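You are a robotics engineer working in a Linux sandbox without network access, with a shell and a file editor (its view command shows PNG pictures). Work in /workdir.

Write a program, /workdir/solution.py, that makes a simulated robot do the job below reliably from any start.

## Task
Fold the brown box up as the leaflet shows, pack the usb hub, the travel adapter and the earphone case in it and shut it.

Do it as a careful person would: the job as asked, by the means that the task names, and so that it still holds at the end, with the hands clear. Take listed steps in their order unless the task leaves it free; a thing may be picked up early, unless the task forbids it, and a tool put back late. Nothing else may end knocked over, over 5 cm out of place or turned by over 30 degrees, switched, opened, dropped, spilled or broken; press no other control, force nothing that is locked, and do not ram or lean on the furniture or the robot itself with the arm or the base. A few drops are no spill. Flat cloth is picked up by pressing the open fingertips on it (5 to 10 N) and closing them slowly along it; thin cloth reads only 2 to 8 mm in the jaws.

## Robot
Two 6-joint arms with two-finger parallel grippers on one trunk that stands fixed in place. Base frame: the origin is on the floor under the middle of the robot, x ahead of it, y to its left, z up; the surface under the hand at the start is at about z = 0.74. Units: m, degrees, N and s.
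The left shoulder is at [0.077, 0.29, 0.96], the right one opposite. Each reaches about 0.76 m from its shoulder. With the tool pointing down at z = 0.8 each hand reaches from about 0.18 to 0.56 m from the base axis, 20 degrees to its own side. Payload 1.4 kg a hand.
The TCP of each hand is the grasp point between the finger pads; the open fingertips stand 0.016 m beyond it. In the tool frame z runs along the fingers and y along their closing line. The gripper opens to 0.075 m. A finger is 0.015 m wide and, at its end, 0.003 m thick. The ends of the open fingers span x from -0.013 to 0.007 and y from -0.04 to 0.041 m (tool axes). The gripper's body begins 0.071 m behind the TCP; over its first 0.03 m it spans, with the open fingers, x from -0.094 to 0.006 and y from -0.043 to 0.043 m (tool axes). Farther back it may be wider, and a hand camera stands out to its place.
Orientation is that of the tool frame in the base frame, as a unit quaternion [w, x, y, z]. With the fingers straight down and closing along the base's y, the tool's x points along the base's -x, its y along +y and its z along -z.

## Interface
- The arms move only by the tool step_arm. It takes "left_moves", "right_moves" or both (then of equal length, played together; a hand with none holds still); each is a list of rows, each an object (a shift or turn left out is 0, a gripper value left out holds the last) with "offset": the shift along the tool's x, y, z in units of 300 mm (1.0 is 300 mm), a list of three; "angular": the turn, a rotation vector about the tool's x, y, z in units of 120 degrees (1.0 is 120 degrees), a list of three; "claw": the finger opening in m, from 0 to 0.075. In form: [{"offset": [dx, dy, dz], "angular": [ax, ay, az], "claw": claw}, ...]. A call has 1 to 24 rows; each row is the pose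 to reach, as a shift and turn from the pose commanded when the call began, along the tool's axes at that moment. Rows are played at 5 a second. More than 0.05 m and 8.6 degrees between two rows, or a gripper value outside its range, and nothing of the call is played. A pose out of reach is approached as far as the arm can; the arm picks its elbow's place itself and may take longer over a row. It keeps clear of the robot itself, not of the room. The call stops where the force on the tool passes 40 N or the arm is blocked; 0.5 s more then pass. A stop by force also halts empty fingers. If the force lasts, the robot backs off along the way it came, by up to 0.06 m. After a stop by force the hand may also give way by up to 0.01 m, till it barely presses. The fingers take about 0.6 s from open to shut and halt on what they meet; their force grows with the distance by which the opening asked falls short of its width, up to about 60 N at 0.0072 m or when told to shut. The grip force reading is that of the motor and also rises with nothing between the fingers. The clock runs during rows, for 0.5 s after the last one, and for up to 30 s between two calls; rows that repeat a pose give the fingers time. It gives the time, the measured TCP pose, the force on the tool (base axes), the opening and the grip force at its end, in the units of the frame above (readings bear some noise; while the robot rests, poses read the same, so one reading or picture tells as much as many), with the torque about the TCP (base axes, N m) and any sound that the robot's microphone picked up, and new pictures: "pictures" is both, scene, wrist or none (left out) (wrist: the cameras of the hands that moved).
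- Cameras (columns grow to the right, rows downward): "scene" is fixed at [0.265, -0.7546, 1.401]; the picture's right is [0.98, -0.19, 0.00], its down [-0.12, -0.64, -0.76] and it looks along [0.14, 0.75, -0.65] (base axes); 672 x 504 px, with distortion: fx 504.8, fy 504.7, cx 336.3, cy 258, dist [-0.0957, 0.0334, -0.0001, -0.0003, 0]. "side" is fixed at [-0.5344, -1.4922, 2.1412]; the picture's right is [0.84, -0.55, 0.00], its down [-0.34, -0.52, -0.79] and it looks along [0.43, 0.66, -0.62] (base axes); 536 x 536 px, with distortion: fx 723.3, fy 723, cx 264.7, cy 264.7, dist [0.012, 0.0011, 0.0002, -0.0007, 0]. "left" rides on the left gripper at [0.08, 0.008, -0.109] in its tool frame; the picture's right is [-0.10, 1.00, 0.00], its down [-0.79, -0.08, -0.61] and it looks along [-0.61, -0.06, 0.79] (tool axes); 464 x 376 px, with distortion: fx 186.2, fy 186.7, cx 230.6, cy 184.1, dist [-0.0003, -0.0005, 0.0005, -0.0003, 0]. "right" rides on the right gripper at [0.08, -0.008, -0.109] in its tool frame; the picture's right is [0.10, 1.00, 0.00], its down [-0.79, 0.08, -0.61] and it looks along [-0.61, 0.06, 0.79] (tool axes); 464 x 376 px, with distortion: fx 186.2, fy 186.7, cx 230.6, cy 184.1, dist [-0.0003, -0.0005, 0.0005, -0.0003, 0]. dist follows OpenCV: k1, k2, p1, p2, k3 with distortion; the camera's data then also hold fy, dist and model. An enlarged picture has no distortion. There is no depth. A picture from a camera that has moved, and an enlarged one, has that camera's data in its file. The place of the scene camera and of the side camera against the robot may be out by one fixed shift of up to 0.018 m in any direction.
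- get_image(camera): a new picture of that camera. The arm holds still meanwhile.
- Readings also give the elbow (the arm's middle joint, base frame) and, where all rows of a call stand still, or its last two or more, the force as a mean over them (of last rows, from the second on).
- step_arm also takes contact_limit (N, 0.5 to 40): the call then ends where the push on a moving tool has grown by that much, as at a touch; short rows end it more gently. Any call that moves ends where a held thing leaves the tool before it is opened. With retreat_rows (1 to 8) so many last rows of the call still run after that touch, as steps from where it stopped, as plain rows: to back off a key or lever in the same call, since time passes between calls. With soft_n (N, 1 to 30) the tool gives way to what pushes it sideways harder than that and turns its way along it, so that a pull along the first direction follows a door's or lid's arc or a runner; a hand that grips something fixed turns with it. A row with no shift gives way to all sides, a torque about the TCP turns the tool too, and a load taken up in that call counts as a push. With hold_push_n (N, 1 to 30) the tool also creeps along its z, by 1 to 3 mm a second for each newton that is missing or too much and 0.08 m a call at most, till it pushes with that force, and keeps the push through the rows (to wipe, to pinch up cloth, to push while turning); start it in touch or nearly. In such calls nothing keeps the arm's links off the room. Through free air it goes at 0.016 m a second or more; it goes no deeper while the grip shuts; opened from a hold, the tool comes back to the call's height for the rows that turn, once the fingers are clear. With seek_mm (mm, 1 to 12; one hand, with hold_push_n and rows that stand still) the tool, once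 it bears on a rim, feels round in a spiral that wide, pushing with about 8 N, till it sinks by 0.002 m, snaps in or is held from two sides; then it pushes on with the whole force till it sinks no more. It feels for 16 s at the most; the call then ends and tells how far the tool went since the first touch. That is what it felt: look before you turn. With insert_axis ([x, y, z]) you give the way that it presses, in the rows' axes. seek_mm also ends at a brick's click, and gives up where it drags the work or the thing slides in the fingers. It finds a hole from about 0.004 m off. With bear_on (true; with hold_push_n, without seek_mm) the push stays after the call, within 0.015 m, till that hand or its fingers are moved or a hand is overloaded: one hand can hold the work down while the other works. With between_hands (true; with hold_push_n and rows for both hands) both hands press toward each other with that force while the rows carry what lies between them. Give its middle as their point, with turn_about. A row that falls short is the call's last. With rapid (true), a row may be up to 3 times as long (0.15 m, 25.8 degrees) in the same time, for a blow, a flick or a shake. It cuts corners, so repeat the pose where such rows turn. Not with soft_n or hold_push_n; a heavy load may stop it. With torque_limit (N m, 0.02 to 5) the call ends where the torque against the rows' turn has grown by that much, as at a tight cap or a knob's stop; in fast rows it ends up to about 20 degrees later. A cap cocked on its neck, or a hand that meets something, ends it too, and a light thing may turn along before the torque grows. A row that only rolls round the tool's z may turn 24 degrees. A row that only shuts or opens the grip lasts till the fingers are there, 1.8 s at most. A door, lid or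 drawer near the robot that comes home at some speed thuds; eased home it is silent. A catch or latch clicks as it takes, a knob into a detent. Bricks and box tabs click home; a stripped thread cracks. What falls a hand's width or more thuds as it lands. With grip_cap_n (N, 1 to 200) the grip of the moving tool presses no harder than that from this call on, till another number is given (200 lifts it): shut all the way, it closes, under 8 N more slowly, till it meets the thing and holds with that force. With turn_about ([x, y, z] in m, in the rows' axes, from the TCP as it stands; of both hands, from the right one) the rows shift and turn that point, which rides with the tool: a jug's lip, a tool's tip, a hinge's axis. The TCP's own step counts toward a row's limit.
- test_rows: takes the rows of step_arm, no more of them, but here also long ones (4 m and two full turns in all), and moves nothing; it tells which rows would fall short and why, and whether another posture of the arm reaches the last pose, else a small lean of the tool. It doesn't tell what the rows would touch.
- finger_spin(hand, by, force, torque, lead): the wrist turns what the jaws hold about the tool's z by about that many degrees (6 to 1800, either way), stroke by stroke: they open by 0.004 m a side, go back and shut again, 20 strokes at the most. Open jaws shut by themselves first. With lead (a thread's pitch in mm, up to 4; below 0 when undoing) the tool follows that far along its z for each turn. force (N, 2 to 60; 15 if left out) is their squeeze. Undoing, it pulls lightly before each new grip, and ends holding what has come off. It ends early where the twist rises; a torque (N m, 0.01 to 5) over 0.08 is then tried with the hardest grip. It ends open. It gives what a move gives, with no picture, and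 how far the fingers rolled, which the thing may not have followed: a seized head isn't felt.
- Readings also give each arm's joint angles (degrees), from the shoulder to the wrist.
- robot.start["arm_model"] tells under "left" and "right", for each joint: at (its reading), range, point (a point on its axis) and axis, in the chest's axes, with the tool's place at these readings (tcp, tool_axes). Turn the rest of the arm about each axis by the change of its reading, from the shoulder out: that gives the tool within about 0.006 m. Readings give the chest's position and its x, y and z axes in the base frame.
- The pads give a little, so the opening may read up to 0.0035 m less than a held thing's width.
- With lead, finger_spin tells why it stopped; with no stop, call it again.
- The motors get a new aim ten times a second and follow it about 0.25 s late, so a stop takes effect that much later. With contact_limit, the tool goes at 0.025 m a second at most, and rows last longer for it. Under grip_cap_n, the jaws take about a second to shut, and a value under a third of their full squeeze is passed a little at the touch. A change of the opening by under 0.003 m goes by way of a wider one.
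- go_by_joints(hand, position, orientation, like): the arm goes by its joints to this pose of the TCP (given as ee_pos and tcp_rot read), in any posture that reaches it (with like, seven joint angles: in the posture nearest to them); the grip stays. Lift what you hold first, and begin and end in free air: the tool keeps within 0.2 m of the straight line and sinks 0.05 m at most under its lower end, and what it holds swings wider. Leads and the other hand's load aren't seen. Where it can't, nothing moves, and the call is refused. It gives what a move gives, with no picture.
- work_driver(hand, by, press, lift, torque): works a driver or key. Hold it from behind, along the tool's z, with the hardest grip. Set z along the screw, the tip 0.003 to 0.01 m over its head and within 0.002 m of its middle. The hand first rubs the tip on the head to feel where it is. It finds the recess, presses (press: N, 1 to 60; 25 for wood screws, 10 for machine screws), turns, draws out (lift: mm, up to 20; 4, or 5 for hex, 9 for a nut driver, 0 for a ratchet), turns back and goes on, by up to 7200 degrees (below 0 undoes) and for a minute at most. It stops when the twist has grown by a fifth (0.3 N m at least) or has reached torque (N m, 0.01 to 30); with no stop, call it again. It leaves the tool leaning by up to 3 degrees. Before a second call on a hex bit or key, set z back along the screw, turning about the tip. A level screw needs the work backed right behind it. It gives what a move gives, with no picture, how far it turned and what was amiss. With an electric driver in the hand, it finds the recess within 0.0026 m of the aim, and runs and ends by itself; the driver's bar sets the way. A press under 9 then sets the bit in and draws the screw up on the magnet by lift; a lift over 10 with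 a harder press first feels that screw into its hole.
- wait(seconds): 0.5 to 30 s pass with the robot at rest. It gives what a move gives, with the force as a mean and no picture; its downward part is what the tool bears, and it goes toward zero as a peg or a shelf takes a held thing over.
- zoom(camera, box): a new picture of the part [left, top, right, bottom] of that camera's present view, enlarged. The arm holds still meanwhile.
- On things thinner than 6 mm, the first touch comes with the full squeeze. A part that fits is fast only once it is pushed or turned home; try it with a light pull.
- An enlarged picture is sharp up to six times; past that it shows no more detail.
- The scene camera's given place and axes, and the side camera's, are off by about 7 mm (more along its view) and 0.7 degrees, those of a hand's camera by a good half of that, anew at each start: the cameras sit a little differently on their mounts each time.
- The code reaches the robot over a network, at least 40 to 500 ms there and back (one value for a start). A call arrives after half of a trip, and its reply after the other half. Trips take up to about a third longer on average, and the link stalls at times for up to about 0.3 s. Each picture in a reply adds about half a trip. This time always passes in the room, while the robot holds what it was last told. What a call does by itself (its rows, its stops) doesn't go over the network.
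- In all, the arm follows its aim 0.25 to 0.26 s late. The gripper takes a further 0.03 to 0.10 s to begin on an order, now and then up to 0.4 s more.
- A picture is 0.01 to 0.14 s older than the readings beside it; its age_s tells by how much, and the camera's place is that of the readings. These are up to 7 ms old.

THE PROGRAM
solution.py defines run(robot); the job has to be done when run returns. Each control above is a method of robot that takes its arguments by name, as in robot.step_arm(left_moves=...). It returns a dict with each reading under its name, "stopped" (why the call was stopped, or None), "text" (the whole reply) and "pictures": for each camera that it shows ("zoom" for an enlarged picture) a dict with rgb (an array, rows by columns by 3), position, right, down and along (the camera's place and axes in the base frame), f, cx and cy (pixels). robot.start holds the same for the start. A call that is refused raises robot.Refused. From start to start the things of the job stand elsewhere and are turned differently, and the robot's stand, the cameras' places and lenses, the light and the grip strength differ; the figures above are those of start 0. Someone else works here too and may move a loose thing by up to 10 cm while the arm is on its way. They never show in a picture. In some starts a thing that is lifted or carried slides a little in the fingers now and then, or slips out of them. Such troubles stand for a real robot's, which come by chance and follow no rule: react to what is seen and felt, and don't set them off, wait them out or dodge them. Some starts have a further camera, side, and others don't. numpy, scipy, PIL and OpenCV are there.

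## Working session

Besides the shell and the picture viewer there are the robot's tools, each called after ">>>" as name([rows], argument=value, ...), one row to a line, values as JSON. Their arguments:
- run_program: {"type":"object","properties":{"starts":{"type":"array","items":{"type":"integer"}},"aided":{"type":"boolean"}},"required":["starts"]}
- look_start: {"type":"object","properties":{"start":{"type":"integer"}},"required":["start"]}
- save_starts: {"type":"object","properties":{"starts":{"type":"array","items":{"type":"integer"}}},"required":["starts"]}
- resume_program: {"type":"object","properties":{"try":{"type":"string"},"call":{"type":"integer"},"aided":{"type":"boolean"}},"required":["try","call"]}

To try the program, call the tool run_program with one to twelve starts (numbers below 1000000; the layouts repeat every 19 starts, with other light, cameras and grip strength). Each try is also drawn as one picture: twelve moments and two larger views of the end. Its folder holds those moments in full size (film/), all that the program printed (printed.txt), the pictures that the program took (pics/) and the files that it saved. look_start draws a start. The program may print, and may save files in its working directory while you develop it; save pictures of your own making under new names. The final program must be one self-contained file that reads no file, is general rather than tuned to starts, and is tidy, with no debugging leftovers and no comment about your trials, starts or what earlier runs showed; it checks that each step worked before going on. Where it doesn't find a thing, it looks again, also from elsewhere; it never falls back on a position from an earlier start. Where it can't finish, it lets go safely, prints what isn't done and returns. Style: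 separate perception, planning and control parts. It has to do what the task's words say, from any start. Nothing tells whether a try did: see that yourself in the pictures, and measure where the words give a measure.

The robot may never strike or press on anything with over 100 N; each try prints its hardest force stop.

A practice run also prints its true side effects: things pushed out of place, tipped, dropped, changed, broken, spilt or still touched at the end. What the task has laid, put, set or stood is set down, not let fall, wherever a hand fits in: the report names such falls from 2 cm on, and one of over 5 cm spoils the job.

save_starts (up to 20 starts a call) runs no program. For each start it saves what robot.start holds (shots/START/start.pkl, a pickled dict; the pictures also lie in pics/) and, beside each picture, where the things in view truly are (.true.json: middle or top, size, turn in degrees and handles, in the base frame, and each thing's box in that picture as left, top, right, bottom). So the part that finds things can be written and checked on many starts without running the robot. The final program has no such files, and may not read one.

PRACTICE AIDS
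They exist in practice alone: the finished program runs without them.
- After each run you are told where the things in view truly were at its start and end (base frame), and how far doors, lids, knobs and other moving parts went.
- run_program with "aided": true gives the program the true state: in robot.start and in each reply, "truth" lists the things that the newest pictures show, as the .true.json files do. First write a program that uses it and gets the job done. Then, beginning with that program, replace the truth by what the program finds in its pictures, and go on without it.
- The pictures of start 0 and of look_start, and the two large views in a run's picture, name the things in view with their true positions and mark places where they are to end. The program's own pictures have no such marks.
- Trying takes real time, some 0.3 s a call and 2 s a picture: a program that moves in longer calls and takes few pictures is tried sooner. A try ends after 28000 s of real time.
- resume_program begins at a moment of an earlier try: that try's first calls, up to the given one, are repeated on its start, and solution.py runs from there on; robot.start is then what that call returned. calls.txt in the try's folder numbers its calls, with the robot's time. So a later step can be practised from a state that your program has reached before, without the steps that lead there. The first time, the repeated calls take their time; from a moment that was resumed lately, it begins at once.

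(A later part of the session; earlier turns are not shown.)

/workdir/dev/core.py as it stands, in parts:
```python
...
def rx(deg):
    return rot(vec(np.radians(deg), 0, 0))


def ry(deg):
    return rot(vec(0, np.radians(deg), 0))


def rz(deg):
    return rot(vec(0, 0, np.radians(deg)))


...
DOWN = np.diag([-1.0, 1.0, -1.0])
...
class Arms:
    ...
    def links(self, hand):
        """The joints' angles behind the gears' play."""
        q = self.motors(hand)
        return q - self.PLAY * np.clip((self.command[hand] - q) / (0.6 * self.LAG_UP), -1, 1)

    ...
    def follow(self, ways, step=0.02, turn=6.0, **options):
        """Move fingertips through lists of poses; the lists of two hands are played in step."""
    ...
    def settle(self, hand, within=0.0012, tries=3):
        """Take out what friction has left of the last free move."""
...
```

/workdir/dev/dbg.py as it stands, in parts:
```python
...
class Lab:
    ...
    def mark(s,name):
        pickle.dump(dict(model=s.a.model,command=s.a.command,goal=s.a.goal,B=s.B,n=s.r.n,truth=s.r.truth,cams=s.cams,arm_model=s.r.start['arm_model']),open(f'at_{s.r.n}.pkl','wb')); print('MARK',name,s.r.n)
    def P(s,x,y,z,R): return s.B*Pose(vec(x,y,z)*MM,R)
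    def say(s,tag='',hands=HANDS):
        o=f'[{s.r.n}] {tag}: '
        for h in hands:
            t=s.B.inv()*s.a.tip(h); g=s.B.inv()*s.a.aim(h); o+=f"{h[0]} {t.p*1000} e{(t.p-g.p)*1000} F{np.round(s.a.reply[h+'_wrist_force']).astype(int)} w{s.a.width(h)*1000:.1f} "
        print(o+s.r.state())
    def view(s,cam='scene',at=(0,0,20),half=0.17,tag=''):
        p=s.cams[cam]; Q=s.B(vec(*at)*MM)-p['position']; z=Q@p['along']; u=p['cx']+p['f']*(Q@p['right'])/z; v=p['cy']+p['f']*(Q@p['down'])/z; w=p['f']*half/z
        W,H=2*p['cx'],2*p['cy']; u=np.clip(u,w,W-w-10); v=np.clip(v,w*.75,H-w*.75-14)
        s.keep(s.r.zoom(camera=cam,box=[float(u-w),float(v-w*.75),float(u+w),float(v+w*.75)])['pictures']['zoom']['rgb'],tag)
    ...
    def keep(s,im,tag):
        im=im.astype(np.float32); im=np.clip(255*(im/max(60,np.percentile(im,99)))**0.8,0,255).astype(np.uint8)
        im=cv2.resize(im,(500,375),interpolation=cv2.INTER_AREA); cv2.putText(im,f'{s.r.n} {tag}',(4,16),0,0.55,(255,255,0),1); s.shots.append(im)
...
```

```bash
cd /workdir; ls; ls dev; cat dev/core.py
```

```text
dev
pics
runs
sheet.py
shots
solution.py
start0
t.py
__pycache__
cal.pkl
calib.pkl
core.py
ctl.py
dbg.py
e1.py
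exp.py
kin.py
lib0.py
mkcal.py
ortho.py
reach.py
t.py
t2.py
vis.py
import cv2
import numpy as np

HANDS = ("left", "right")
TABLE_Z = 0.74
MM = 0.001


# ---------------------------------------------------------------- geometry

def vec(*a):
    return np.array(a, float)


def unit(v):
    v = np.asarray(v, float)
    return v / np.linalg.norm(v)


def cross(a, b):
    return vec(a[1] * b[2] - a[2] * b[1], a[2] * b[0] - a[0] * b[2], a[0] * b[1] - a[1] * b[0])


def rot(v):
    """Rotation matrix of a rotation vector."""
    return cv2.Rodrigues(np.asarray(v, float))[0]


def rotvec(R):
    """Rotation vector of a rotation matrix."""
    v = 0.5 * vec(R[2, 1] - R[1, 2], R[0, 2] - R[2, 0], R[1, 0] - R[0, 1])
    s, c = np.linalg.norm(v), 0.5 * (np.trace(R) - 1)
    if s > 1e-6:
        return v * np.arctan2(s, c) / s
    return v if c > 0 else cv2.Rodrigues(R)[0].ravel()


def rx(deg):
    return rot(vec(np.radians(deg), 0, 0))


def ry(deg):
    return rot(vec(0, np.radians(deg), 0))


def rz(deg):
    return rot(vec(0, 0, np.radians(deg)))


def nearest_rotation(M):
    u, _, v = np.linalg.svd(M)
    return u @ v


def from_quat(q):
    w, x, y, z = unit(q)
    return np.array([[1 - 2 * (y * y + z * z), 2 * (x * y - z * w), 2 * (x * z + y * w)],
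                     [2 * (x * y + z * w), 1 - 2 * (x * x + z * z), 2 * (y * z - x * w)],
                     [2 * (x * z - y * w), 2 * (y * z + x * w), 1 - 2 * (x * x + y * y)]])


def to_quat(R):
    v = rotvec(R)
    a = np.linalg.norm(v)
    return [float(np.cos(a / 2))] + (v * 0.5 * np.sinc(a / 2 / np.pi)).tolist()


class Pose:
    """A rigid frame: origin p and axes R."""

    def __init__(self, p, R):
        self.p, self.R = np.asarray(p, float), R

    def __mul__(self, other):
        return Pose(self.p + self.R @ other.p, self.R @ other.R)

    def __call__(self, points):
        return np.asarray(points, float) @ self.R.T + self.p

    def inv(self):
        return Pose(-self.R.T @ self.p, self.R.T)

    def shifted(self, d):
        return Pose(self.p + d, self.R)

    def toward(self, other, t):
        return Pose(self.p + (other.p - self.p) * t, self.R @ rot(rotvec(self.R.T @ other.R) * t))

    def gap(self, other):
        """Distance and angle (degrees) to another frame."""
        return np.linalg.norm(other.p - self.p), np.degrees(np.linalg.norm(rotvec(self.R.T @ other.R)))


DOWN = np.diag([-1.0, 1.0, -1.0])


# ---------------------------------------------------------------- arm model

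JOINTS = [0, 1, 3, 4, 5, 6]
TIP = Pose(vec(0, 0, 0.016), np.eye(3))
HOME_JOINTS = np.radians([25, 25, 90, 55, 90, 0])


class ArmModel:
    """Kinematics as the motors read them, and as the hand camera shows them to be."""

    # joint zeros, base shift, base tilt, sag, link lengths, camera shift, camera turn
    PRIOR = np.r_[0.02, 0.02, 0.02, 0.10, 0.05, 0.05, [0.02] * 3, [0.02] * 3,
                  0.001, 0.002, 0.006, 0.006, [0.003] * 2, [0.004] * 3, [0.006] * 3]

    def __init__(self, model, chest):
        self.zero = np.radians(np.array(model["at"])[JOINTS])
        self.limits = np.radians(np.array(model["range"])[JOINTS])
        self.points = np.array(model["point"])[JOINTS] + chest
        self.axes = np.array([unit(a) for a in np.array(model["axis"])[JOINTS]])
        self.tool = Pose(np.array(model["tcp"]) + chest, nearest_rotation(np.array(model["tool_axes"]).T))
        self.errors = np.zeros(len(self.PRIOR))
        self.mount = None

    def chain(self, q):
        """The TCP, and each joint's point and axis."""
        R, t = np.eye(3), np.zeros(3)
        points, axes = [], []
        for a, p, d in zip(self.axes, self.points, q - self.zero):
            points.append(R @ p + t)
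            axes.append(R @ a)
            R = R @ rot(a * d)
            t = points[-1] - R @ p
        return Pose(t, R) * self.tool, np.array(points), np.array(axes)

    def read_tcp(self, q):
        return self.chain(q)[0]

    def true_tcp(self, q, errors=None):
        e = self.errors if errors is None else errors
        tcp, points, axes = self.chain(q)
        centres = np.array([(points[1] + points[2]) / 2, (points[2] + points[3]) / 2, points[4],
                            tcp(vec(-0.044, 0, -0.1))])
        weights = vec(13.7, 9.8, 6.9, 8.8)
        q = q + e[:6]
        for j in range(1, 5):
            first = min(j - 1, 3)
            lever = weights[first:] @ (centres[first:] - points[j])
            q[j] += e[11 + j] * (axes[j][1] * lever[0] - axes[j][0] * lever[1])
        tcp, points, _ = self.chain(q)
        p = tcp.p + e[16] * unit(points[2] - points[1]) + e[17] * unit(points[3] - points[2])
        tilt = rot(e[9:12])
        return Pose(self.points[0] + tilt @ (p - self.points[0]) + e[6:9], tilt @ tcp.R)

    def tip(self, q):
        return self.true_tcp(q) * TIP

    def true_mount(self, errors=None):
        e = self.errors if errors is None else errors
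        return Pose(self.mount.p + e[18:21], rot(e[21:24]) @ self.mount.R)

    def camera(self, q, errors=None):
        return self.true_tcp(q, errors) * self.true_mount(errors)

    def solve(self, goal, q, forward=None, margin=0.0):
        """Joint angles near q that bring the fingertips (or another frame) to goal, and what is left over."""
        forward = forward or self.tip
        low, high = self.limits[:, 0] + margin, self.limits[:, 1] - margin
        for _ in range(40):
            now = forward(q)
            miss = np.r_[goal.p - now.p, 0.2 * rotvec(goal.R @ now.R.T)]
            if np.linalg.norm(miss) < 2e-5:
                break
            _, points, axes = self.chain(q)
            J = np.vstack([np.cross(axes, now.p - points).T, 0.2 * axes.T])
            step = np.linalg.solve(J.T @ J + 2e-5 * np.eye(6), J.T @ miss)
            q = np.clip(q + step * min(1, 0.3 / np.abs(step).max()), low, high)
        return q, np.linalg.norm(miss)


# ---------------------------------------------------------------- control

class Trouble(Exception):
    """A step did not work."""


class Arms:
    """Moves both arms along paths of true fingertip poses, making up for the joints' friction."""

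    LAG_UP = np.radians([0.60, 1.40, 1.10, 1.35, 1.35, 1.02])
    LAG_DOWN = np.radians([0.65, 1.70, 1.25, 1.45, 1.25, 1.02])
    PLAY = np.radians(0.15)

    def __init__(self, robot):
        self.robot, self.reply = robot, robot.start
        chest = np.round(robot.start["chest position"], 3)
        self.model = {h: ArmModel(robot.start["arm_model"][h], chest) for h in HANDS}
        self.command = {h: self.motors(h) for h in HANDS}
        self.goal = dict(self.command)

    def motors(self, hand):
        r, m = self.reply, self.model[hand]
        read = Pose(r[hand + "_ee_pos"], from_quat(r[hand + "_tcp_rot"]))
        return m.solve(read, np.radians(np.array(r[hand + "_joint angles"])[JOINTS]), m.read_tcp)[0]

    def links(self, hand):
        """The joints' angles behind the gears' play."""
        q = self.motors(hand)
        return q - self.PLAY * np.clip((self.command[hand] - q) / (0.6 * self.LAG_UP), -1, 1)

    def tip(self, hand):
        return self.model[hand].tip(self.links(hand))

    def aim(self, hand):
        return self.model[hand].tip(self.goal[hand])

    def width(self, hand):
        return self.reply[hand + "_width"]

    def take(self, reply):
        self.reply = reply
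        return reply

    def anchor(self, hand):
        """Make the commanded pose a known one."""
        q = self.motors(hand)
        tcp = self.model[hand].read_tcp(q)
        self.take(self.robot.go_by_joints(hand=hand, position=tcp.p.tolist(), orientation=to_quat(tcp.R)))
        self.command[hand] = self.goal[hand] = q

    def commands(self, hand, path, touching):
        at = self.goal[hand] if touching else self.links(hand)
        command, out = self.command[hand], []
        for q in path:
            moves = np.abs(q - at) > np.radians(0.12)
            lag = np.where(q > at, self.LAG_UP, -self.LAG_DOWN)
            if not out:
                out.append(np.where(moves, at + 0.85 * lag, command))
            command, at = np.where(moves, q + lag, command), np.where(moves, q, at)
            out.append(command)
        return out

    def play(self, paths, claw=None, rest=1, touching=(), **options):
        """Run joint paths, one row a point."""
        claw = claw or {}
        todo = {h: self.commands(h, path, h in touching) for h, path in paths.items()}
        rows = [{h: self.command[h] for h in todo}]
        for i in range(max(map(len, todo.values())) + rest):
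            a, b = rows[-1], {h: c[min(i, len(c) - 1)] for h, c in todo.items()}
            gaps = [self.model[h].read_tcp(a[h]).gap(self.model[h].read_tcp(b[h])) for h in todo]
            n = int(max(max(d / 0.044, t / 7.8) for d, t in gaps)) + 1
            rows += [{h: a[h] + (b[h] - a[h]) * (k + 1) / n for h in todo} for k in range(n)]
        for i in range(1, len(rows), 24):
            part, moves = rows[i:i + 24], {}
            for h in todo:
                back = self.model[h].read_tcp(self.command[h]).inv()
                steps = [back * self.model[h].read_tcp(row[h]) for row in part]
                moves[h + "_moves"] = [{"offset": (s.p / 0.3).tolist(),
                                        "angular": (np.degrees(rotvec(s.R)) / 120).tolist(),
                                        **({"claw": claw[h]} if h in claw else {})} for s in steps]
            stopped = self.take(self.robot.step_arm(**moves, **options))["stopped"]
            self.command.update(part[-1])
            if stopped:
                for h in todo:
                    self.command[h] = self.goal[h] = self.motors(h)
                raise Trouble(stopped)
        self.goal.update({h: path[-1] for h, path in paths.items()})

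    def follow(self, ways, step=0.02, turn=6.0, **options):
        """Move fingertips through lists of poses; the lists of two hands are played in step."""
        ways = {h: w if isinstance(w, list) else [w] for h, w in ways.items()}
        count = max(map(len, ways.values()))
        ways = {h: [self.aim(h)] + w + [w[-1]] * (count - len(w)) for h, w in ways.items()}
        paths = {h: [self.goal[h]] for h in ways}
        for i in range(count):
            gaps = [w[i].gap(w[i + 1]) for w in ways.values()]
            n = int(max(max(d / step, t / turn) for d, t in gaps)) + 1
            for h, w in ways.items():
                for k in range(n):
                    q, miss = self.model[h].solve(w[i].toward(w[i + 1], (k + 1) / n), paths[h][-1], margin=0.05)
                    if miss > 0.004:
                        raise Trouble("a pose is out of the %s arm's reach (%d, %s, %s)" % (h, i, miss, np.degrees(q)))
                    paths[h].append(q)
        self.play({h: p[1:] for h, p in paths.items()}, **options)

    def settle(self, hand, within=0.0012, tries=3):
        """Take out what friction has left of the last free move."""
        for _ in range(tries):
            if self.tip(hand).gap(self.aim(hand))[0] < within:
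                return
            miss = self.goal[hand] - self.links(hand)
            lag = np.where(miss > 0, self.LAG_UP, -self.LAG_DOWN)
            ahead = self.command[hand] - self.links(hand)
            command = np.where(ahead * np.sign(miss) > 0.6 * np.abs(lag), self.command[hand] + miss,
                               self.goal[hand] + 0.9 * lag)
            self.send(hand, np.where(np.abs(miss) > np.radians(0.12), command, self.command[hand]))

    def send(self, hand, command):
        m = self.model[hand]
        s = m.read_tcp(self.command[hand]).inv() * m.read_tcp(command)
        rows = [{"offset": (s.p * k / 0.3).tolist(), "angular": (np.degrees(rotvec(s.R)) * k / 120).tolist()}
                for k in (0.5, 1, 1)]
        self.take(self.robot.step_arm(**{hand + "_moves": rows}))
        self.command[hand] = command

    def grip(self, hand, width, rows=4, **options):
        self.take(self.robot.step_arm(**{hand + "_moves": [{"claw": width}] * rows}, **options))
```

```bash
cd /workdir; cat dev/dbg.py; cat dev/exp.py; cat dev/vis.py; cat dev/reach.py; cat dev/mkcal.py
```

```text
from core import *
import pickle,os,sys
from PIL import Image
np.set_printoptions(precision=1,suppress=True,linewidth=200)
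SHORT={'right side':'Rs','left side':'Ls','right front ear':'Rfe','left front ear':'Lfe','right back ear':'Rbe','left back ear':'Lbe','front wall':'fw','wall top':'top','inner wall':'in','back wall':'bw','lid':'lid','right lid wing':'Rw','left lid wing':'Lw','lid flap':'flap'}
class Spy:
    """wraps the robot; counts calls, keeps the truth"""
    def __init__(s,robot):
        s._r=robot; s.start=robot.start; s.Refused=robot.Refused; s.n=0; s.truth={}; s.fresh=set(); s.note(robot.start)
    def note(s,r):
        s.fresh=set()
        for t in r.get('truth',[]): s.truth[t['name']]=t; s.fresh.add(t['name'])
        for l in r['text'].split('\n'):
            if not l.startswith(('left_','right_','chest','clock','left joints','right joints','stops so','a new pic')) and 'of its own' not in l and l.strip(): print('  MSG',s.n,l[:200])
    def __getattr__(s,k):
        def f(**a):
            r=getattr(s._r,k)(**a); s.n+=1; s.note(r); return r
        return f
    def box(s):
        t=s.truth['brown box']; return Pose(t['centre'][:2]+[TABLE_Z],rz(t['yaw']-180))
    def state(s):
        t=s.truth.get('brown box')
        if t is None: return ''
        return f"box {t['centre']} {(t['yaw'])%360-180:.0f} tilt {t['tilt']} "+' '.join(f"{v}={s.truth['brown box '+k]['now']:.0f}" for k,v in SHORT.items() if 'brown box '+k in s.fresh and abs(s.truth['brown box '+k]['now'])>0.4)
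class Lab:
    def __init__(s,robot,st=None,resume=None):
        s.r=Spy(robot); s.shots=[]; s.base=0
        if resume:
            d=pickle.load(open(resume,'rb')); 
            if 'arm_model' not in robot.start: robot.start['arm_model']=d['arm_model']
            s.a=Arms(s.r); s.a.model=d['model']; s.a.command=d['command']; s.a.goal=d['goal']; s.B=d['B']; s.r.n=d['n']; s.r.truth={**d['truth'],**s.r.truth}; s.cams=d['cams']
        else:
            s.a=Arms(s.r); cal=pickle.load(open('/workdir/dev/calib.pkl','rb'))
            for h in HANDS:
                s.a.model[h].errors,s.a.model[h].mount=cal[st,h]; s.a.anchor(h)
            s.B=s.r.box(); s.cams={k:{x:y for x,y in v.items() if x!='rgb'} for k,v in robot.start['pictures'].items()}
    def mark(s,name):
        pickle.dump(dict(model=s.a.model,command=s.a.command,goal=s.a.goal,B=s.B,n=s.r.n,truth=s.r.truth,cams=s.cams,arm_model=s.r.start['arm_model']),open(f'at_{s.r.n}.pkl','wb')); print('MARK',name,s.r.n)
    def P(s,x,y,z,R): return s.B*Pose(vec(x,y,z)*MM,R)
    def say(s,tag='',hands=HANDS):
        o=f'[{s.r.n}] {tag}: '
        for h in hands:
            t=s.B.inv()*s.a.tip(h); g=s.B.inv()*s.a.aim(h); o+=f"{h[0]} {t.p*1000} e{(t.p-g.p)*1000} F{np.round(s.a.reply[h+'_wrist_force']).astype(int)} w{s.a.width(h)*1000:.1f} "
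        print(o+s.r.state())
    def view(s,cam='scene',at=(0,0,20),half=0.17,tag=''):
        p=s.cams[cam]; Q=s.B(vec(*at)*MM)-p['position']; z=Q@p['along']; u=p['cx']+p['f']*(Q@p['right'])/z; v=p['cy']+p['f']*(Q@p['down'])/z; w=p['f']*half/z
        W,H=2*p['cx'],2*p['cy']; u=np.clip(u,w,W-w-10); v=np.clip(v,w*.75,H-w*.75-14)
        s.keep(s.r.zoom(camera=cam,box=[float(u-w),float(v-w*.75),float(u+w),float(v+w*.75)])['pictures']['zoom']['rgb'],tag)
    def hand(s,h,tag=''): s.keep(s.r.get_image(camera=h)['pictures'][h]['rgb'],tag)
    def keep(s,im,tag):
        im=im.astype(np.float32); im=np.clip(255*(im/max(60,np.percentile(im,99)))**0.8,0,255).astype(np.uint8)
        im=cv2.resize(im,(500,375),interpolation=cv2.INTER_AREA); cv2.putText(im,f'{s.r.n} {tag}',(4,16),0,0.55,(255,255,0),1); s.shots.append(im)
    def done(s):
        if not s.shots: return
        c=min(4,len(s.shots)) if len(s.shots)>6 else min(3,len(s.shots)); S=s.shots+[s.shots[0]*0]*(-len(s.shots)%c)
        im=Image.fromarray(np.vstack([np.hstack(S[i:i+c]) for i in range(0,len(S),c)])); im.save('sheet.png')
        try: im.save('/workdir/pics/last.png')
        except Exception as e: print(e)
def guarded(f):
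    def run(robot):
        import traceback
        box=[]
        try: f(robot,box)
        except Exception: print(traceback.format_exc()[-700:])
        for L in box: L.done()
    return run
from dbg import *
@guarded
def run(robot,keep):
    L=Lab(robot,0); keep.append(L); a=L.a; P=L.P
    RH=rx(20)@rz(100)@DOWN
    RS=rx(-10)@rz(-90)@DOWN
    def pr():
        L.say(); print(np.degrees(a.command['left']),np.degrees(a.motors('left')),a.reply['left_joint angles'])
    a.follow({'right':P(-50,-70,60,RH),'left':P(100,70,70,RS)},claw={'left':0,'right':0}); pr()
    a.follow({'right':P(-50,-70,15,RH),'left':P(142,50,15,RS)}); pr(); print(a.reply['text'])
    a.settle('left',tries=1); pr()
    a.settle('left',tries=1); pr()
from ctl import *
import cv2
HALF=[(0,192.3),(27.3,192.3),(29,195.2),(60,195.2),(61.5,192.3),(75.3,192.3),(78.5,138),(82.3,137.6),(82.3,88),(84.3,88),(84.3,142.2),(120,142.2),(129.7,122.4),(129.7,83.3),(131.5,83.3),(131.5,-83.3),(129.7,-83.3),(129.7,-120.5),(119.7,-140.6),(84,-140.6),(84,-83.3),(81,-83.3),(81,-137.4),(77.2,-137.4),(77.2,-143),(84.6,-144.6),(94.1,-150.7),(103.4,-160.9),(111.6,-174.4),(118.8,-189.8),(118.8,-275.6),(77.3,-290.7),(77.2,-298.6),(71.5,-299),(60,-340.8),(0,-340.8)]
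OUT=A(HALF+[(-x,y) for x,y in HALF[::-1]][1:])/1000
def samples(step=0.004):
    P=[];N=[];E=[]
    for k,(a,b) in enumerate(zip(OUT[:-1],OUT[1:])):
        L=np.linalg.norm(b-a)
        if L<0.009: continue
        m=(a+b)/2
        if 0.08<abs(m[0])<0.086 and abs(a[0]-b[0])<0.001: continue
        d=(b-a)/L; n=max(1,int((L-0.004)/step))
        for i in range(n):
            P.append(a+d*(0.002+(L-0.004)*(i+.5)/n)); N.append([-d[1],d[0]]); E.append(k)
    P=A(P);N=A(N)
    return np.c_[P,np.full(len(P),0.003)],np.c_[N,np.zeros(len(N))],A(E)
SP,SN,SE=samples()
def cam_of(p): return A(p['position'],float),ortho(np.c_[p['right'],p['down'],p['along']])
def ortho(R):
    u,_,v=np.linalg.svd(R); return u@v
def pix(p,c,R,P):
    Q=(P-c)@R; z=np.maximum(Q[...,2],1e-3); x=Q[...,0]/z; y=Q[...,1]/z
    if 'dist' in p:
        k1,k2,p1,p2,k3=p['dist']; r=np.minimum(x*x+y*y,3); g=1+k1*r+k2*r*r+k3*r**3
        x,y=x*g+2*p1*x*y+p2*(r+2*x*x),y*g+p1*(r+2*y*y)+2*p2*x*y
    return np.stack([p['cx']+p['f']*x,p['cy']+p.get('fy',p['f'])*y],-1)
def feats(rgb):
    f=cv2.GaussianBlur(rgb.astype(np.float32),(0,0),0.7)
    return f
def find_edges(f,uv,n,rad):
    t=np.arange(-rad-3,rad+3.01,0.5,dtype=np.float32)
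    g=(uv[:,None]+n[:,None]*t[None,:,None]).astype(np.float32)
    h,w=f.shape[:2]; ok=(g[...,0]>0)&(g[...,0]<w-1)&(g[...,1]>0)&(g[...,1]<h-1)
    v=cv2.remap(f,g[...,0],g[...,1],cv2.INTER_LINEAR)
    s=v.sum(-1)+10; br=(v[...,0]-v[...,2])/s
    k=6
    ins=br[:,:-2*k]; out=br[:,2*k:]
    good=(ins>0.12)&(ins<0.36)&(out<0.02)&ok[:,:-2*k]&ok[:,2*k:]
    F=v[...,0]-0.85*v[...,2]
    gr=(F[:,k-2:-k-2]-F[:,k+2:-k+2])/s[:,:-2*k]
    sc=np.where(good,gr*(1-0.3*np.abs(t[k:-k])/rad),0); j=sc.argmax(1); i=np.arange(len(j))
    val=sc[i,j]>0.04
    W=F[i[:,None],j[:,None]+np.arange(2*k+1)]
    fr=np.clip((W-W[:,-2:].mean(1,keepdims=True))/(W[:,:2].mean(1,keepdims=True)-W[:,-2:].mean(1,keepdims=True)+1e-6),-0.2,1.2)
    d=t[j]-0.25+fr.sum(1)*0.5
    return d,val
def fit_cam(p,c,R,B,rads=(30,20,12,6,3,2,2)):
    f=feats(p['rgb']); P=SP@B[1].T+B[0]; N=SN@B[1].T; T=np.cross([0,0,1],N)
    for rad in rads:
        uv=pix(p,c,R,P); t=pix(p,c,R,P+T*1e-3)-uv; t/=np.linalg.norm(t,axis=1)[:,None]+1e-9
        n=np.c_[-t[:,1],t[:,0]]; n*=np.sign(((pix(p,c,R,P+N*1e-3)-uv)*n).sum(1))[:,None]
        d,ok=find_edges(f,uv,n,rad); ok&=((P-c)@R[:,2])>0.03
        if ok.sum()<10: return None
        m=uv+n*d[:,None]
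        for it in range(4):
            u=pix(p,c,R,P); r=((m-u)*n).sum(1)[ok]
            J=np.stack([((pix(p,c+e[:3],Rv(e[3:])@R,P)-u)*n).sum(1)[ok]/1e-5 for e in np.eye(6)*1e-5],1)
            w=1/(1+(r/max(0.4,rad/4))**2)
            H=J.T@(J*w[:,None]); x=np.linalg.solve(H+np.diag([1e4]*3+[1e2]*3)*rad,J.T@(w*r))
            c=c+x[:3]; R=Rv(x[3:])@R
    return dict(c=c,R=R,H=H,r=r,ok=ok,m=m,n=n)
def draw(p,c,R,B,fit=None,k=2):
    im=cv2.resize(np.clip((p['rgb']/255.)**0.7*255,0,255).astype(np.uint8),None,fx=k,fy=k,interpolation=cv2.INTER_CUBIC)
    for u in pix(p,c,R,SP@B[1].T+B[0]):
        if np.abs(u).max()<3000: cv2.circle(im,tuple(np.round((u+.5)*k-.5).astype(int)),1,(255,0,0),-1)
    if fit:
        for u in fit['m'][fit['ok']]: cv2.circle(im,tuple(np.round((u+.5)*k-.5).astype(int)),1,(0,255,0),-1)
    return im
def boxof(r):
    t=[x for x in r['truth'] if x['name']=='brown box'][0]
    return A(t['centre'][:2]+[0.74]),Rz(t['yaw']-180)
from dbg import *
s=pickle.load(open('/workdir/shots/0/start.pkl','rb'))
M={h:ArmModel(s['arm_model'][h],vec(0,0,.96)) for h in HANDS}
def ik(h,p,R):
    m=M[h]; q,e=m.solve(Pose(p,R)*TIP.inv(),HOME_JOINTS,m.read_tcp)
    return np.degrees(q),e,np.degrees(min((q-m.limits[:,0]).min(),(m.limits[:,1]-q).min()))
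if __name__=='__main__':
  for name,R in (('down',DOWN),('rz90',rz(90)@DOWN),('rz-90',rz(-90)@DOWN),('rx-30 rz90',rx(-30)@rz(90)@DOWN),('rx-30 rz-90',rx(-30)@rz(-90)@DOWN),('ry20 rx-30 rz-90',ry(20)@rx(-30)@rz(-90)@DOWN)):
    print(name)
    for z in (0.74,0.82):
      for y in (0.15,0.05,-0.05):
        print('  z',z,'y',y,' '.join(('%3d'%r[2] if r[1]<1e-3 else '  -') for r in (ik('left',vec(x,y,z),R) for x in np.arange(0.16,0.62,0.04))))
from core import *
import pickle
np.set_printoptions(precision=2,suppress=True,linewidth=200)
D=pickle.load(open('cal.pkl','rb'))
out={}
for run,st in (('007_start0',0),('007_start4',4)):
  s=pickle.load(open(f'../shots/{st}/start.pkl','rb'))
  for h in HANDS:
    m=ArmModel(s['arm_model'][h],vec(0,0,.96)); M=[];C=[]
    for r,p,F,c in D[run,h]:
        C.append(Pose(p['position'],nearest_rotation(np.c_[p['right'],p['down'],p['along']])))
        M.append(Pose(r[h+'_ee_pos'],from_quat(r[h+'_tcp_rot'])).inv()*C[-1])
    m.mount=Pose(np.mean([x.p for x in M],0),nearest_rotation(np.mean([x.R for x in M],0)))
    dat=[]
    for (r,p,F,c),cam in zip(D[run,h],C):
        q=m.solve(cam*m.mount.inv(),c[h][1],m.read_tcp)[0]
        if np.abs(q-c[h][1]).max()>0.1: continue
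        q=q-Arms.PLAY*np.clip((c[h][0]-q)/(0.6*Arms.LAG_UP),-1,1)
        dat.append((q,F,np.linalg.cholesky(np.linalg.inv(np.linalg.inv(F['H'])*0.3**2+np.diag([0.0003**2]*3+[0.001**2]*3))).T))
    def res(x):
        o=[]
        for q,F,L in dat:
            c=m.camera(q,x); o.append(L@np.r_[F['c']-c.p,rotvec(F['R']@c.R.T)])
        return np.concatenate(o+[x/m.PRIOR])
    x=m.errors.copy()
    for it in range(4):
        r=res(x); J=np.stack([(res(x+e)-r)/1e-6 for e in np.eye(len(x))*1e-6],1); x-=np.linalg.lstsq(J,r,rcond=None)[0]
    m.errors=x; q=np.radians(np.array(s[h+'_joint angles'])[JOINTS])
    print(run,h,(res(x)**2).sum()/2,x/m.PRIOR,'start tcp err',(m.true_tcp(q).p-m.read_tcp(q).p)*1000,'cam',x[18:21]*1000,np.sqrt(np.diag(np.linalg.inv(J.T@J)))[18:21]*1000)
    out[st,h]=(x,m.mount)
pickle.dump(out,open('calib.pkl','wb'))
```

View /workdir/start0/pics/000_scene.png

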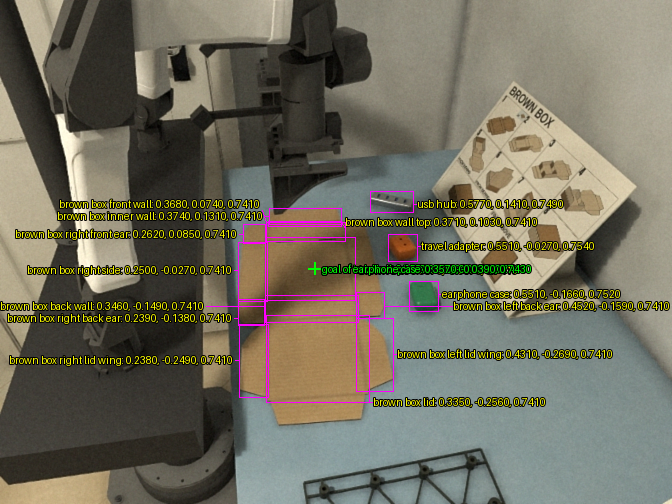

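```bash
cd /workdir; ls pics runs; cat shots/0/pics/000_scene.true.json | python3 -c "
import json,sys
d=json.load(sys.stdin)
for t in d['things']: print(t)
print({k:v for k,v in d.items() if k!='things'})"
```

```text
pics:
a.png
sheet0.png
sheet1.png
sheet2.png
sheet3.png

runs:
002_start0
003_start4
004_start1
005_start1
006_start1
007_start0
007_start4
008_start0
009_start0
010_start0
{'name': 'brown box', 'centre': [0.357, -0.037, 0.741], 'size': [0.163, 0.173, 0.003], 'yaw': 174.0, 'tilt': 0, 'foot_top_z': [0.74, 0.743], 'box': [265, 237, 355, 300]}
{'name': 'usb hub', 'centre': [0.577, 0.141, 0.749], 'size': [0.095, 0.032, 0.018], 'yaw': -31.0, 'tilt': 0, 'foot_top_z': [0.74, 0.758], 'box': [370, 191, 413, 212]}
{'name': 'brown box inside', 'top': [0.357, -0.039, 0.743], 'size': [0.136, 0.136], 'yaw': 174.0}
{'name': 'travel adapter', 'centre': [0.551, -0.027, 0.754], 'size': [0.052, 0.04, 0.028], 'yaw': 99.0, 'tilt': 0, 'foot_top_z': [0.74, 0.768], 'box': [388, 234, 417, 261]}
{'name': 'earphone case', 'centre': [0.551, -0.166, 0.752], 'size': [0.062, 0.044, 0.024], 'yaw': 84.0, 'tilt': 0, 'foot_top_z': [0.74, 0.764], 'box': [409, 281, 438, 311]}
{'name': 'brown box right front ear', 'centre': [0.262, 0.085, 0.741], 'handles': [[0.268, 0.107, 0.741]], 'moves': 'turns', 'axis': [0.99, -0.1, 0.0], 'pivot': [0.258, 0.056, 0.741], 'now': -0.0, 'shut_open': [90.0, 0.0], 'box': [243, 224, 265, 243]}
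{'name': 'brown box back wall', 'centre': [0.346, -0.149, 0.741], 'moves': 'turns', 'axis': [-0.99, 0.1, 0.0], 'pivot': [0.348, -0.124, 0.741], 'now': -0.0, 'shut_open': [90.0, 0.0], 'box': [265, 295, 358, 322]}
{'name': 'brown box inner wall', 'centre': [0.374, 0.131, 0.741], 'handles': [[0.376, 0.148, 0.741]], 'moves': 'turns', 'axis': [0.99, -0.1, 0.0], 'pivot': [0.372, 0.106, 0.741], 'now': -0.0, 'shut_open': [90.0, 0.0], 'box': [269, 208, 341, 224]}
{'name': 'brown box wall top', 'centre': [0.371, 0.103, 0.741], 'moves': 'turns', 'axis': [0.99, -0.1, 0.0], 'pivot': [0.371, 0.1, 0.741], 'now': -0.0, 'shut_open': [90.0, 0.0], 'box': [268, 221, 341, 226]}
{'name': 'brown box right back ear', 'centre': [0.239, -0.138, 0.741], 'handles': [[0.241, -0.16, 0.741]], 'moves': 'turns', 'axis': [-0.99, 0.1, 0.0], 'pivot': [0.241, -0.109, 0.741], 'now': 0.0, 'shut_open': [90.0, 0.0], 'box': [238, 299, 264, 325]}
{'name': 'brown box front wall', 'centre': [0.368, 0.074, 0.741], 'moves': 'turns', 'axis': [0.99, -0.1, 0.0], 'pivot': [0.366, 0.049, 0.741], 'now': -0.0, 'shut_open': [90.0, 0.0], 'box': [266, 222, 345, 241]}
{'name': 'brown box lid', 'centre': [0.335, -0.256, 0.741], 'moves': 'turns', 'axis': [-0.99, 0.1, 0.0], 'pivot': [0.343, -0.174, 0.741], 'now': 0.0, 'shut_open': [90.0, 0.0], 'box': [266, 315, 369, 402]}
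{'name': 'brown box right lid wing', 'centre': [0.238, -0.249, 0.741], 'handles': [[0.222, -0.259, 0.741]], 'moves': 'turns', 'axis': [0.1, 0.99, 0.0], 'pivot': [0.258, -0.248, 0.741], 'now': 0.0, 'shut_open': [90.0, 0.0], 'box': [239, 324, 268, 397]}
{'name': 'brown box right side', 'centre': [0.25, -0.027, 0.741], 'moves': 'turns', 'axis': [0.1, 0.99, 0.0], 'pivot': [0.276, -0.029, 0.741], 'now': -0.0, 'shut_open': [90.0, 0.0], 'box': [238, 242, 267, 301]}
{'name': 'brown box left back ear', 'centre': [0.452, -0.159, 0.741], 'handles': [[0.44, -0.18, 0.741]], 'moves': 'turns', 'axis': [-0.99, 0.1, 0.0], 'pivot': [0.456, -0.131, 0.741], 'now': 0.0, 'shut_open': [90.0, 0.0], 'box': [356, 292, 384, 318]}
{'name': 'brown box left lid wing', 'centre': [0.431, -0.269, 0.741], 'handles': [[0.445, -0.282, 0.741]], 'moves': 'turns', 'axis': [-0.1, -0.99, 0.0], 'pivot': [0.412, -0.263, 0.741], 'now': 0.0, 'shut_open': [90.0, 0.0], 'box': [356, 318, 393, 391]}
{'time_s': 0.0}
```

```bash
cd /workdir/dev; python3 - <<'E'
s=open('core.py').read()
s=s.replace("""        low, high = self.limits[:, 0] + margin, self.limits[:, 1] - margin
""","""        low, high = self.limits[:, 0] + margin, self.limits[:, 1] - margin
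        if margin:
            low[2] = LEAST_ELBOW
""")
s=s.replace("HOME_JOINTS = np","LEAST_ELBOW = np.radians(42)\nHOME_JOINTS = np")
s=s.replace("""            miss = self.goal[hand] - self.links(hand)
            lag =""","""            miss = np.clip(self.goal[hand] - self.links(hand), -0.02, 0.02)
            lag =""")
open('core.py','w').write(s)
E
cat > exp.py <<'E'
from dbg import *
@guarded
def run(robot,keep):
    L=Lab(robot,0); keep.append(L); a=L.a; P=L.P
    RH=rx(20)@rz(60)@DOWN
    RS=ry(-10)@rz(-90)@DOWN
    a.follow({'right':P(30,-65,60,RH),'left':P(-142,50,70,RS)},claw={'left':0,'right':0}); L.say()
    a.follow({'right':P(30,-65,15,RH),'left':P(-142,50,15,RS)}); L.say()
    a.settle('left'); a.settle('right'); L.say()
    a.follow({'right':P(30,-65,-12,RH),'left':P(-142,50,-3,RS)},step=0.006); L.view(tag='down'); L.say()
    L.mark('down')
    a.follow({'left':P(-128,50,-1,RS)},step=0.004,touching=('left',)); L.view(tag='push'); L.say()
    for ang in (15,30):
        t=np.radians(ang)
        a.follow({'left':P(-81.5-46*np.cos(t),50,46*np.sin(t),RS)},step=0.004,touching=('left',)); L.view(tag=str(ang)); L.say()
    for X in (-105,-85):
        a.follow({'left':P(X,50,28,RS)},step=0.006,touching=('left',)); L.view(tag=str(X)); L.say()
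    a.follow({'left':P(-135,50,28,RS)},step=0.01); L.view(tag='back'); L.say()
    L.r.wait(seconds=10); L.view(); L.say()
    for X in (-65,-50):
        a.follow({'left':[P(-100,50,28,RS),P(X,50,28,RS)]},step=0.01); L.view(tag=str(X)); L.say()
        a.follow({'left':P(-135,50,28,RS)},step=0.01); L.view(tag='back'); L.say()
    L.mark('end')
E
```

```text
(no output)
```

>>> run_program(starts=[0], aided=true)

```text
start 0: the program ran to its end; ended at 54 s after 34 calls; force stops 0; side effects: kit box is still touched; picture: runs/011_start0/film.png
truly, at the start (base frame, m): brown box middle [0.357, -0.037, 0.741], turned 174.0 degrees; usb hub middle [0.577, 0.141, 0.749], turned -31.0 degrees; brown box inside top [0.357, -0.039, 0.743], turned 174.0 degrees; travel adapter middle [0.551, -0.027, 0.754], turned 99.0 degrees; earphone case middle [0.551, -0.166, 0.752], turned 84.0 degrees; brown box right front ear middle [0.262, 0.085, 0.741], turned to -0.0 degrees (shut 90.0, open 0.0); brown box back wall middle [0.346, -0.149, 0.741], turned to -0.0 degrees (shut 90.0, open 0.0); brown box inner wall middle [0.374, 0.131, 0.741], turned to -0.0 degrees (shut 90.0, open 0.0); brown box wall top middle [0.371, 0.103, 0.741], turned to -0.0 degrees (shut 90.0, open 0.0); brown box right back ear middle [0.239, -0.138, 0.741], turned to 0.0 degrees (shut 90.0, open 0.0); brown box front wall middle [0.368, 0.074, 0.741], turned to -0.0 degrees (shut 90.0, open 0.0); brown box lid middle [0.335, -0.256, 0.741], turned to 0.0 degrees (shut 90.0, open 0.0); brown box right lid wing middle [0.238, -0.249, 0.741], turned to 0.0 degrees (shut 90.0, open 0.0); brown box right side middle [0.25, -0.027, 0.741], turned to -0.0 degrees (shut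 90.0, open 0.0); brown box left back ear middle [0.452, -0.159, 0.741], turned to 0.0 degrees (shut 90.0, open 0.0); brown box left lid wing middle [0.431, -0.269, 0.741], turned to 0.0 degrees (shut 90.0, open 0.0)
truly, at the end (base frame, m): brown box middle [0.357, -0.036, 0.741], turned 174.0 degrees; usb hub middle [0.577, 0.141, 0.749], turned -31.0 degrees; brown box inside top [0.357, -0.038, 0.743], turned 174.0 degrees; travel adapter middle [0.551, -0.027, 0.754], turned 99.0 degrees; earphone case middle [0.551, -0.166, 0.752], turned 84.0 degrees; brown box back wall middle [0.346, -0.148, 0.741], turned to 0.0 degrees (shut 90.0, open 0.0); brown box right front ear middle [0.262, 0.086, 0.742], turned to -0.0 degrees (shut 90.0, open 0.0); brown box left back ear middle [0.452, -0.158, 0.742], turned to 0.0 degrees (shut 90.0, open 0.0); brown box right side middle [0.25, -0.026, 0.742], turned to 0.0 degrees (shut 90.0, open 0.0); brown box left side middle [0.464, -0.047, 0.742], turned to 0.0 degrees (shut 90.0, open 0.0); brown box right back ear middle [0.239, -0.137, 0.742], turned to 0.0 degrees (shut 90.0, open 0.0); brown box lid middle [0.335, -0.254, 0.742], turned to -0.0 degrees (shut 90.0, open 0.0); brown box front wall middle [0.368, 0.075, 0.742], turned to -0.0 degrees (shut 90.0, open 0.0); brown box wall top middle [0.371, 0.104, 0.742], turned to -0.0 degrees (shut 90.0, open 0.0); brown box left lid wing middle [0.431, -0.267, 0.742], turned to 0.0 degrees (shut 90.0, open 0.0); brown box inner wall middle [0.374, 0.132, 0.742], turned to -0.0 degrees (shut 90.0, open 0.0)
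truly, parts that move: brown box right front ear turns from 90 (shut) to 0 (open) degrees: -0 at the start, -0 to -0 on the way, -0 at the end; brown box back wall turns from 90 (shut) to 0 (open) degrees: -0 at the start, -0 to -0 on the way, 0 at the end; brown box inner wall turns from 90 (shut) to 0 (open) degrees: -0 at the start, -0 to -0 on the way, -0 at the end; brown box wall top turns from 90 (shut) to 0 (open) degrees: -0 at the start, -0 to -0 on the way, -0 at the end; brown box right back ear turns from 90 (shut) to 0 (open) degrees: 0 at the start, 0 to 0 on the way, 0 at the end; brown box front wall turns from 90 (shut) to 0 (open) degrees: -0 at the start, -0 to -0 on the way, -0 at the end; brown box lid turns from 90 (shut) to 0 (open) degrees: 0 at the start, 0 to 0 on the way, -0 at the end; brown box right lid wing turns from 90 (shut) to 0 (open) degrees: 0 at the start, 0 to 0 on the way, 0 at the end
he arm can: row 1 (row 1: the arm would meet the robot's body; short by 0.004 m and 1.0 degrees)
  MSG 6 left hand out of reach, approached as far as the arm can: row 1 (row 1: the arm would meet the robot's body; short by 0.004 m and 1.0 degrees)
  MSG 7 left hand out of reach, approached as far as the arm can: row 1 (row 1: the arm would meet the robot's body; short by 0.004 m and 1.0 degrees)
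[10] : l [-137.9   61.7   27.5] e[ 4.1 11.7 12.5] F[0 1 0] w0.0 r [ 27.1 -71.8  14.3] e[-2.9 -6.8 -0.7] F[-1 -1  0] w0.0 box [0.357, -0.037, 0.741] -6 tilt 0 
[12] : l [-120.4   65.5   31.6] e[21.6 15.5 34.6] F[0 1 0] w0.0 r [ 21.  -71.6   2.3] e[-9.  -6.6 14.3] F[ 0 -2  4] w0.0 box [0.357, -0.037, 0.741] -6 tilt 0 
MARK down 12
[14] : l [-106.1   65.    34.6] e[22.  15.  35.6] F[0 2 0] w0.0 r [ 21.  -71.5   2.2] e[-9.  -6.5 14.2] F[ 1 -1  7] w0.0 box [0.357, -0.037, 0.741] -6 tilt 0 
[16] : l [-99.4  63.9  51.1] e[26.5 13.9 39.2] F[ 1 -2 -2] w0.0 r [ 21.  -71.4   2.1] e[-9.  -6.4 14.1] F[ 0 -2  8] w0.0 box [0.357, -0.037, 0.741] -6 tilt 0 
[18] : l [-98.4  68.7  58.9] e[22.9 18.7 35.9] F[ 0  0 -2] w0.0 r [ 20.9 -71.4   2.1] e[-9.1 -6.4 14.1] F[ 1 -2  8] w0.0 box [0.357, -0.037, 0.741] -6 tilt 0 
[20] : l [-85.1  75.2  62.6] e[19.9 25.2 34.6] F[-2  1  0] w0.0 r [ 20.9 -71.4   2.1] e[-9.1 -6.4 14.1] F[ 1 -3  8] w0.0 box [0.357, -0.037, 0.741] -6 tilt 0 
[22] : l [-65.5  79.8  62.1] e[19.5 29.8 34.1] F[-2  2  0] w0.0 r [ 21.  -71.3   2.1] e[-9.  -6.3 14.1] F[ 1 -2  8] w0.0 box [0.357, -0.037, 0.741] -6 tilt 0 
[24] : l [-112.6   64.4   63. ] e[22.4 14.4 35. ] F[ 1 -1 -1] w0.0 r [ 21.  -71.2   2.1] e[-9.  -6.2 14.1] F[ 0 -2  9] w0.0 box [0.357, -0.037, 0.741] -6 tilt 0 
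[26] : l [-112.6   64.4   63. ] e[22.4 14.4 35. ] F[ 1 -1 -1] w0.0 r [ 21.  -71.2   2.1] e[-9.  -6.2 14.1] F[ 0 -2  9] w0.0 box [0.357, -0.037, 0.741] -6 tilt 0 
[28] : l [-45.7  85.5  61.9] e[19.3 35.5 33.9] F[-2  2  0] w0.0 r [ 20.7 -70.9   2. ] e[-9.3 -5.9 14. ] F[ 0 -2  9] w0.0 box [0.357, -0.037, 0.741] -6 tilt 0 
[30] : l [-113.4   64.2   63.9] e[21.6 14.2 35.9] F[ 1 -2 -1] w0.0 r [ 20.5 -70.9   1.9] e[-9.5 -5.9 13.9] F[ 0 -2  8] w0.0 box [0.357, -0.037, 0.741] -6 tilt 0 
[32] : l [-32.5  89.2  61.4] e[17.5 39.2 33.4] F[0 2 1] w0.0 r [ 20.5 -70.8   1.9] e[-9.5 -5.8 13.9] F[ 1 -2  8] w0.0 box [0.357, -0.036, 0.741] -6 tilt 0 
[34] : l [-112.9   64.3   64.6] e[22.1 14.3 36.6] F[ 1 -2 -2] w0.0 r [ 20.5 -70.6   1.9] e[-9.5 -5.6 13.9] F[ 0 -2  8] w0.0 box [0.357, -0.036, 0.741] -6 tilt 0 
MARK end 34
```

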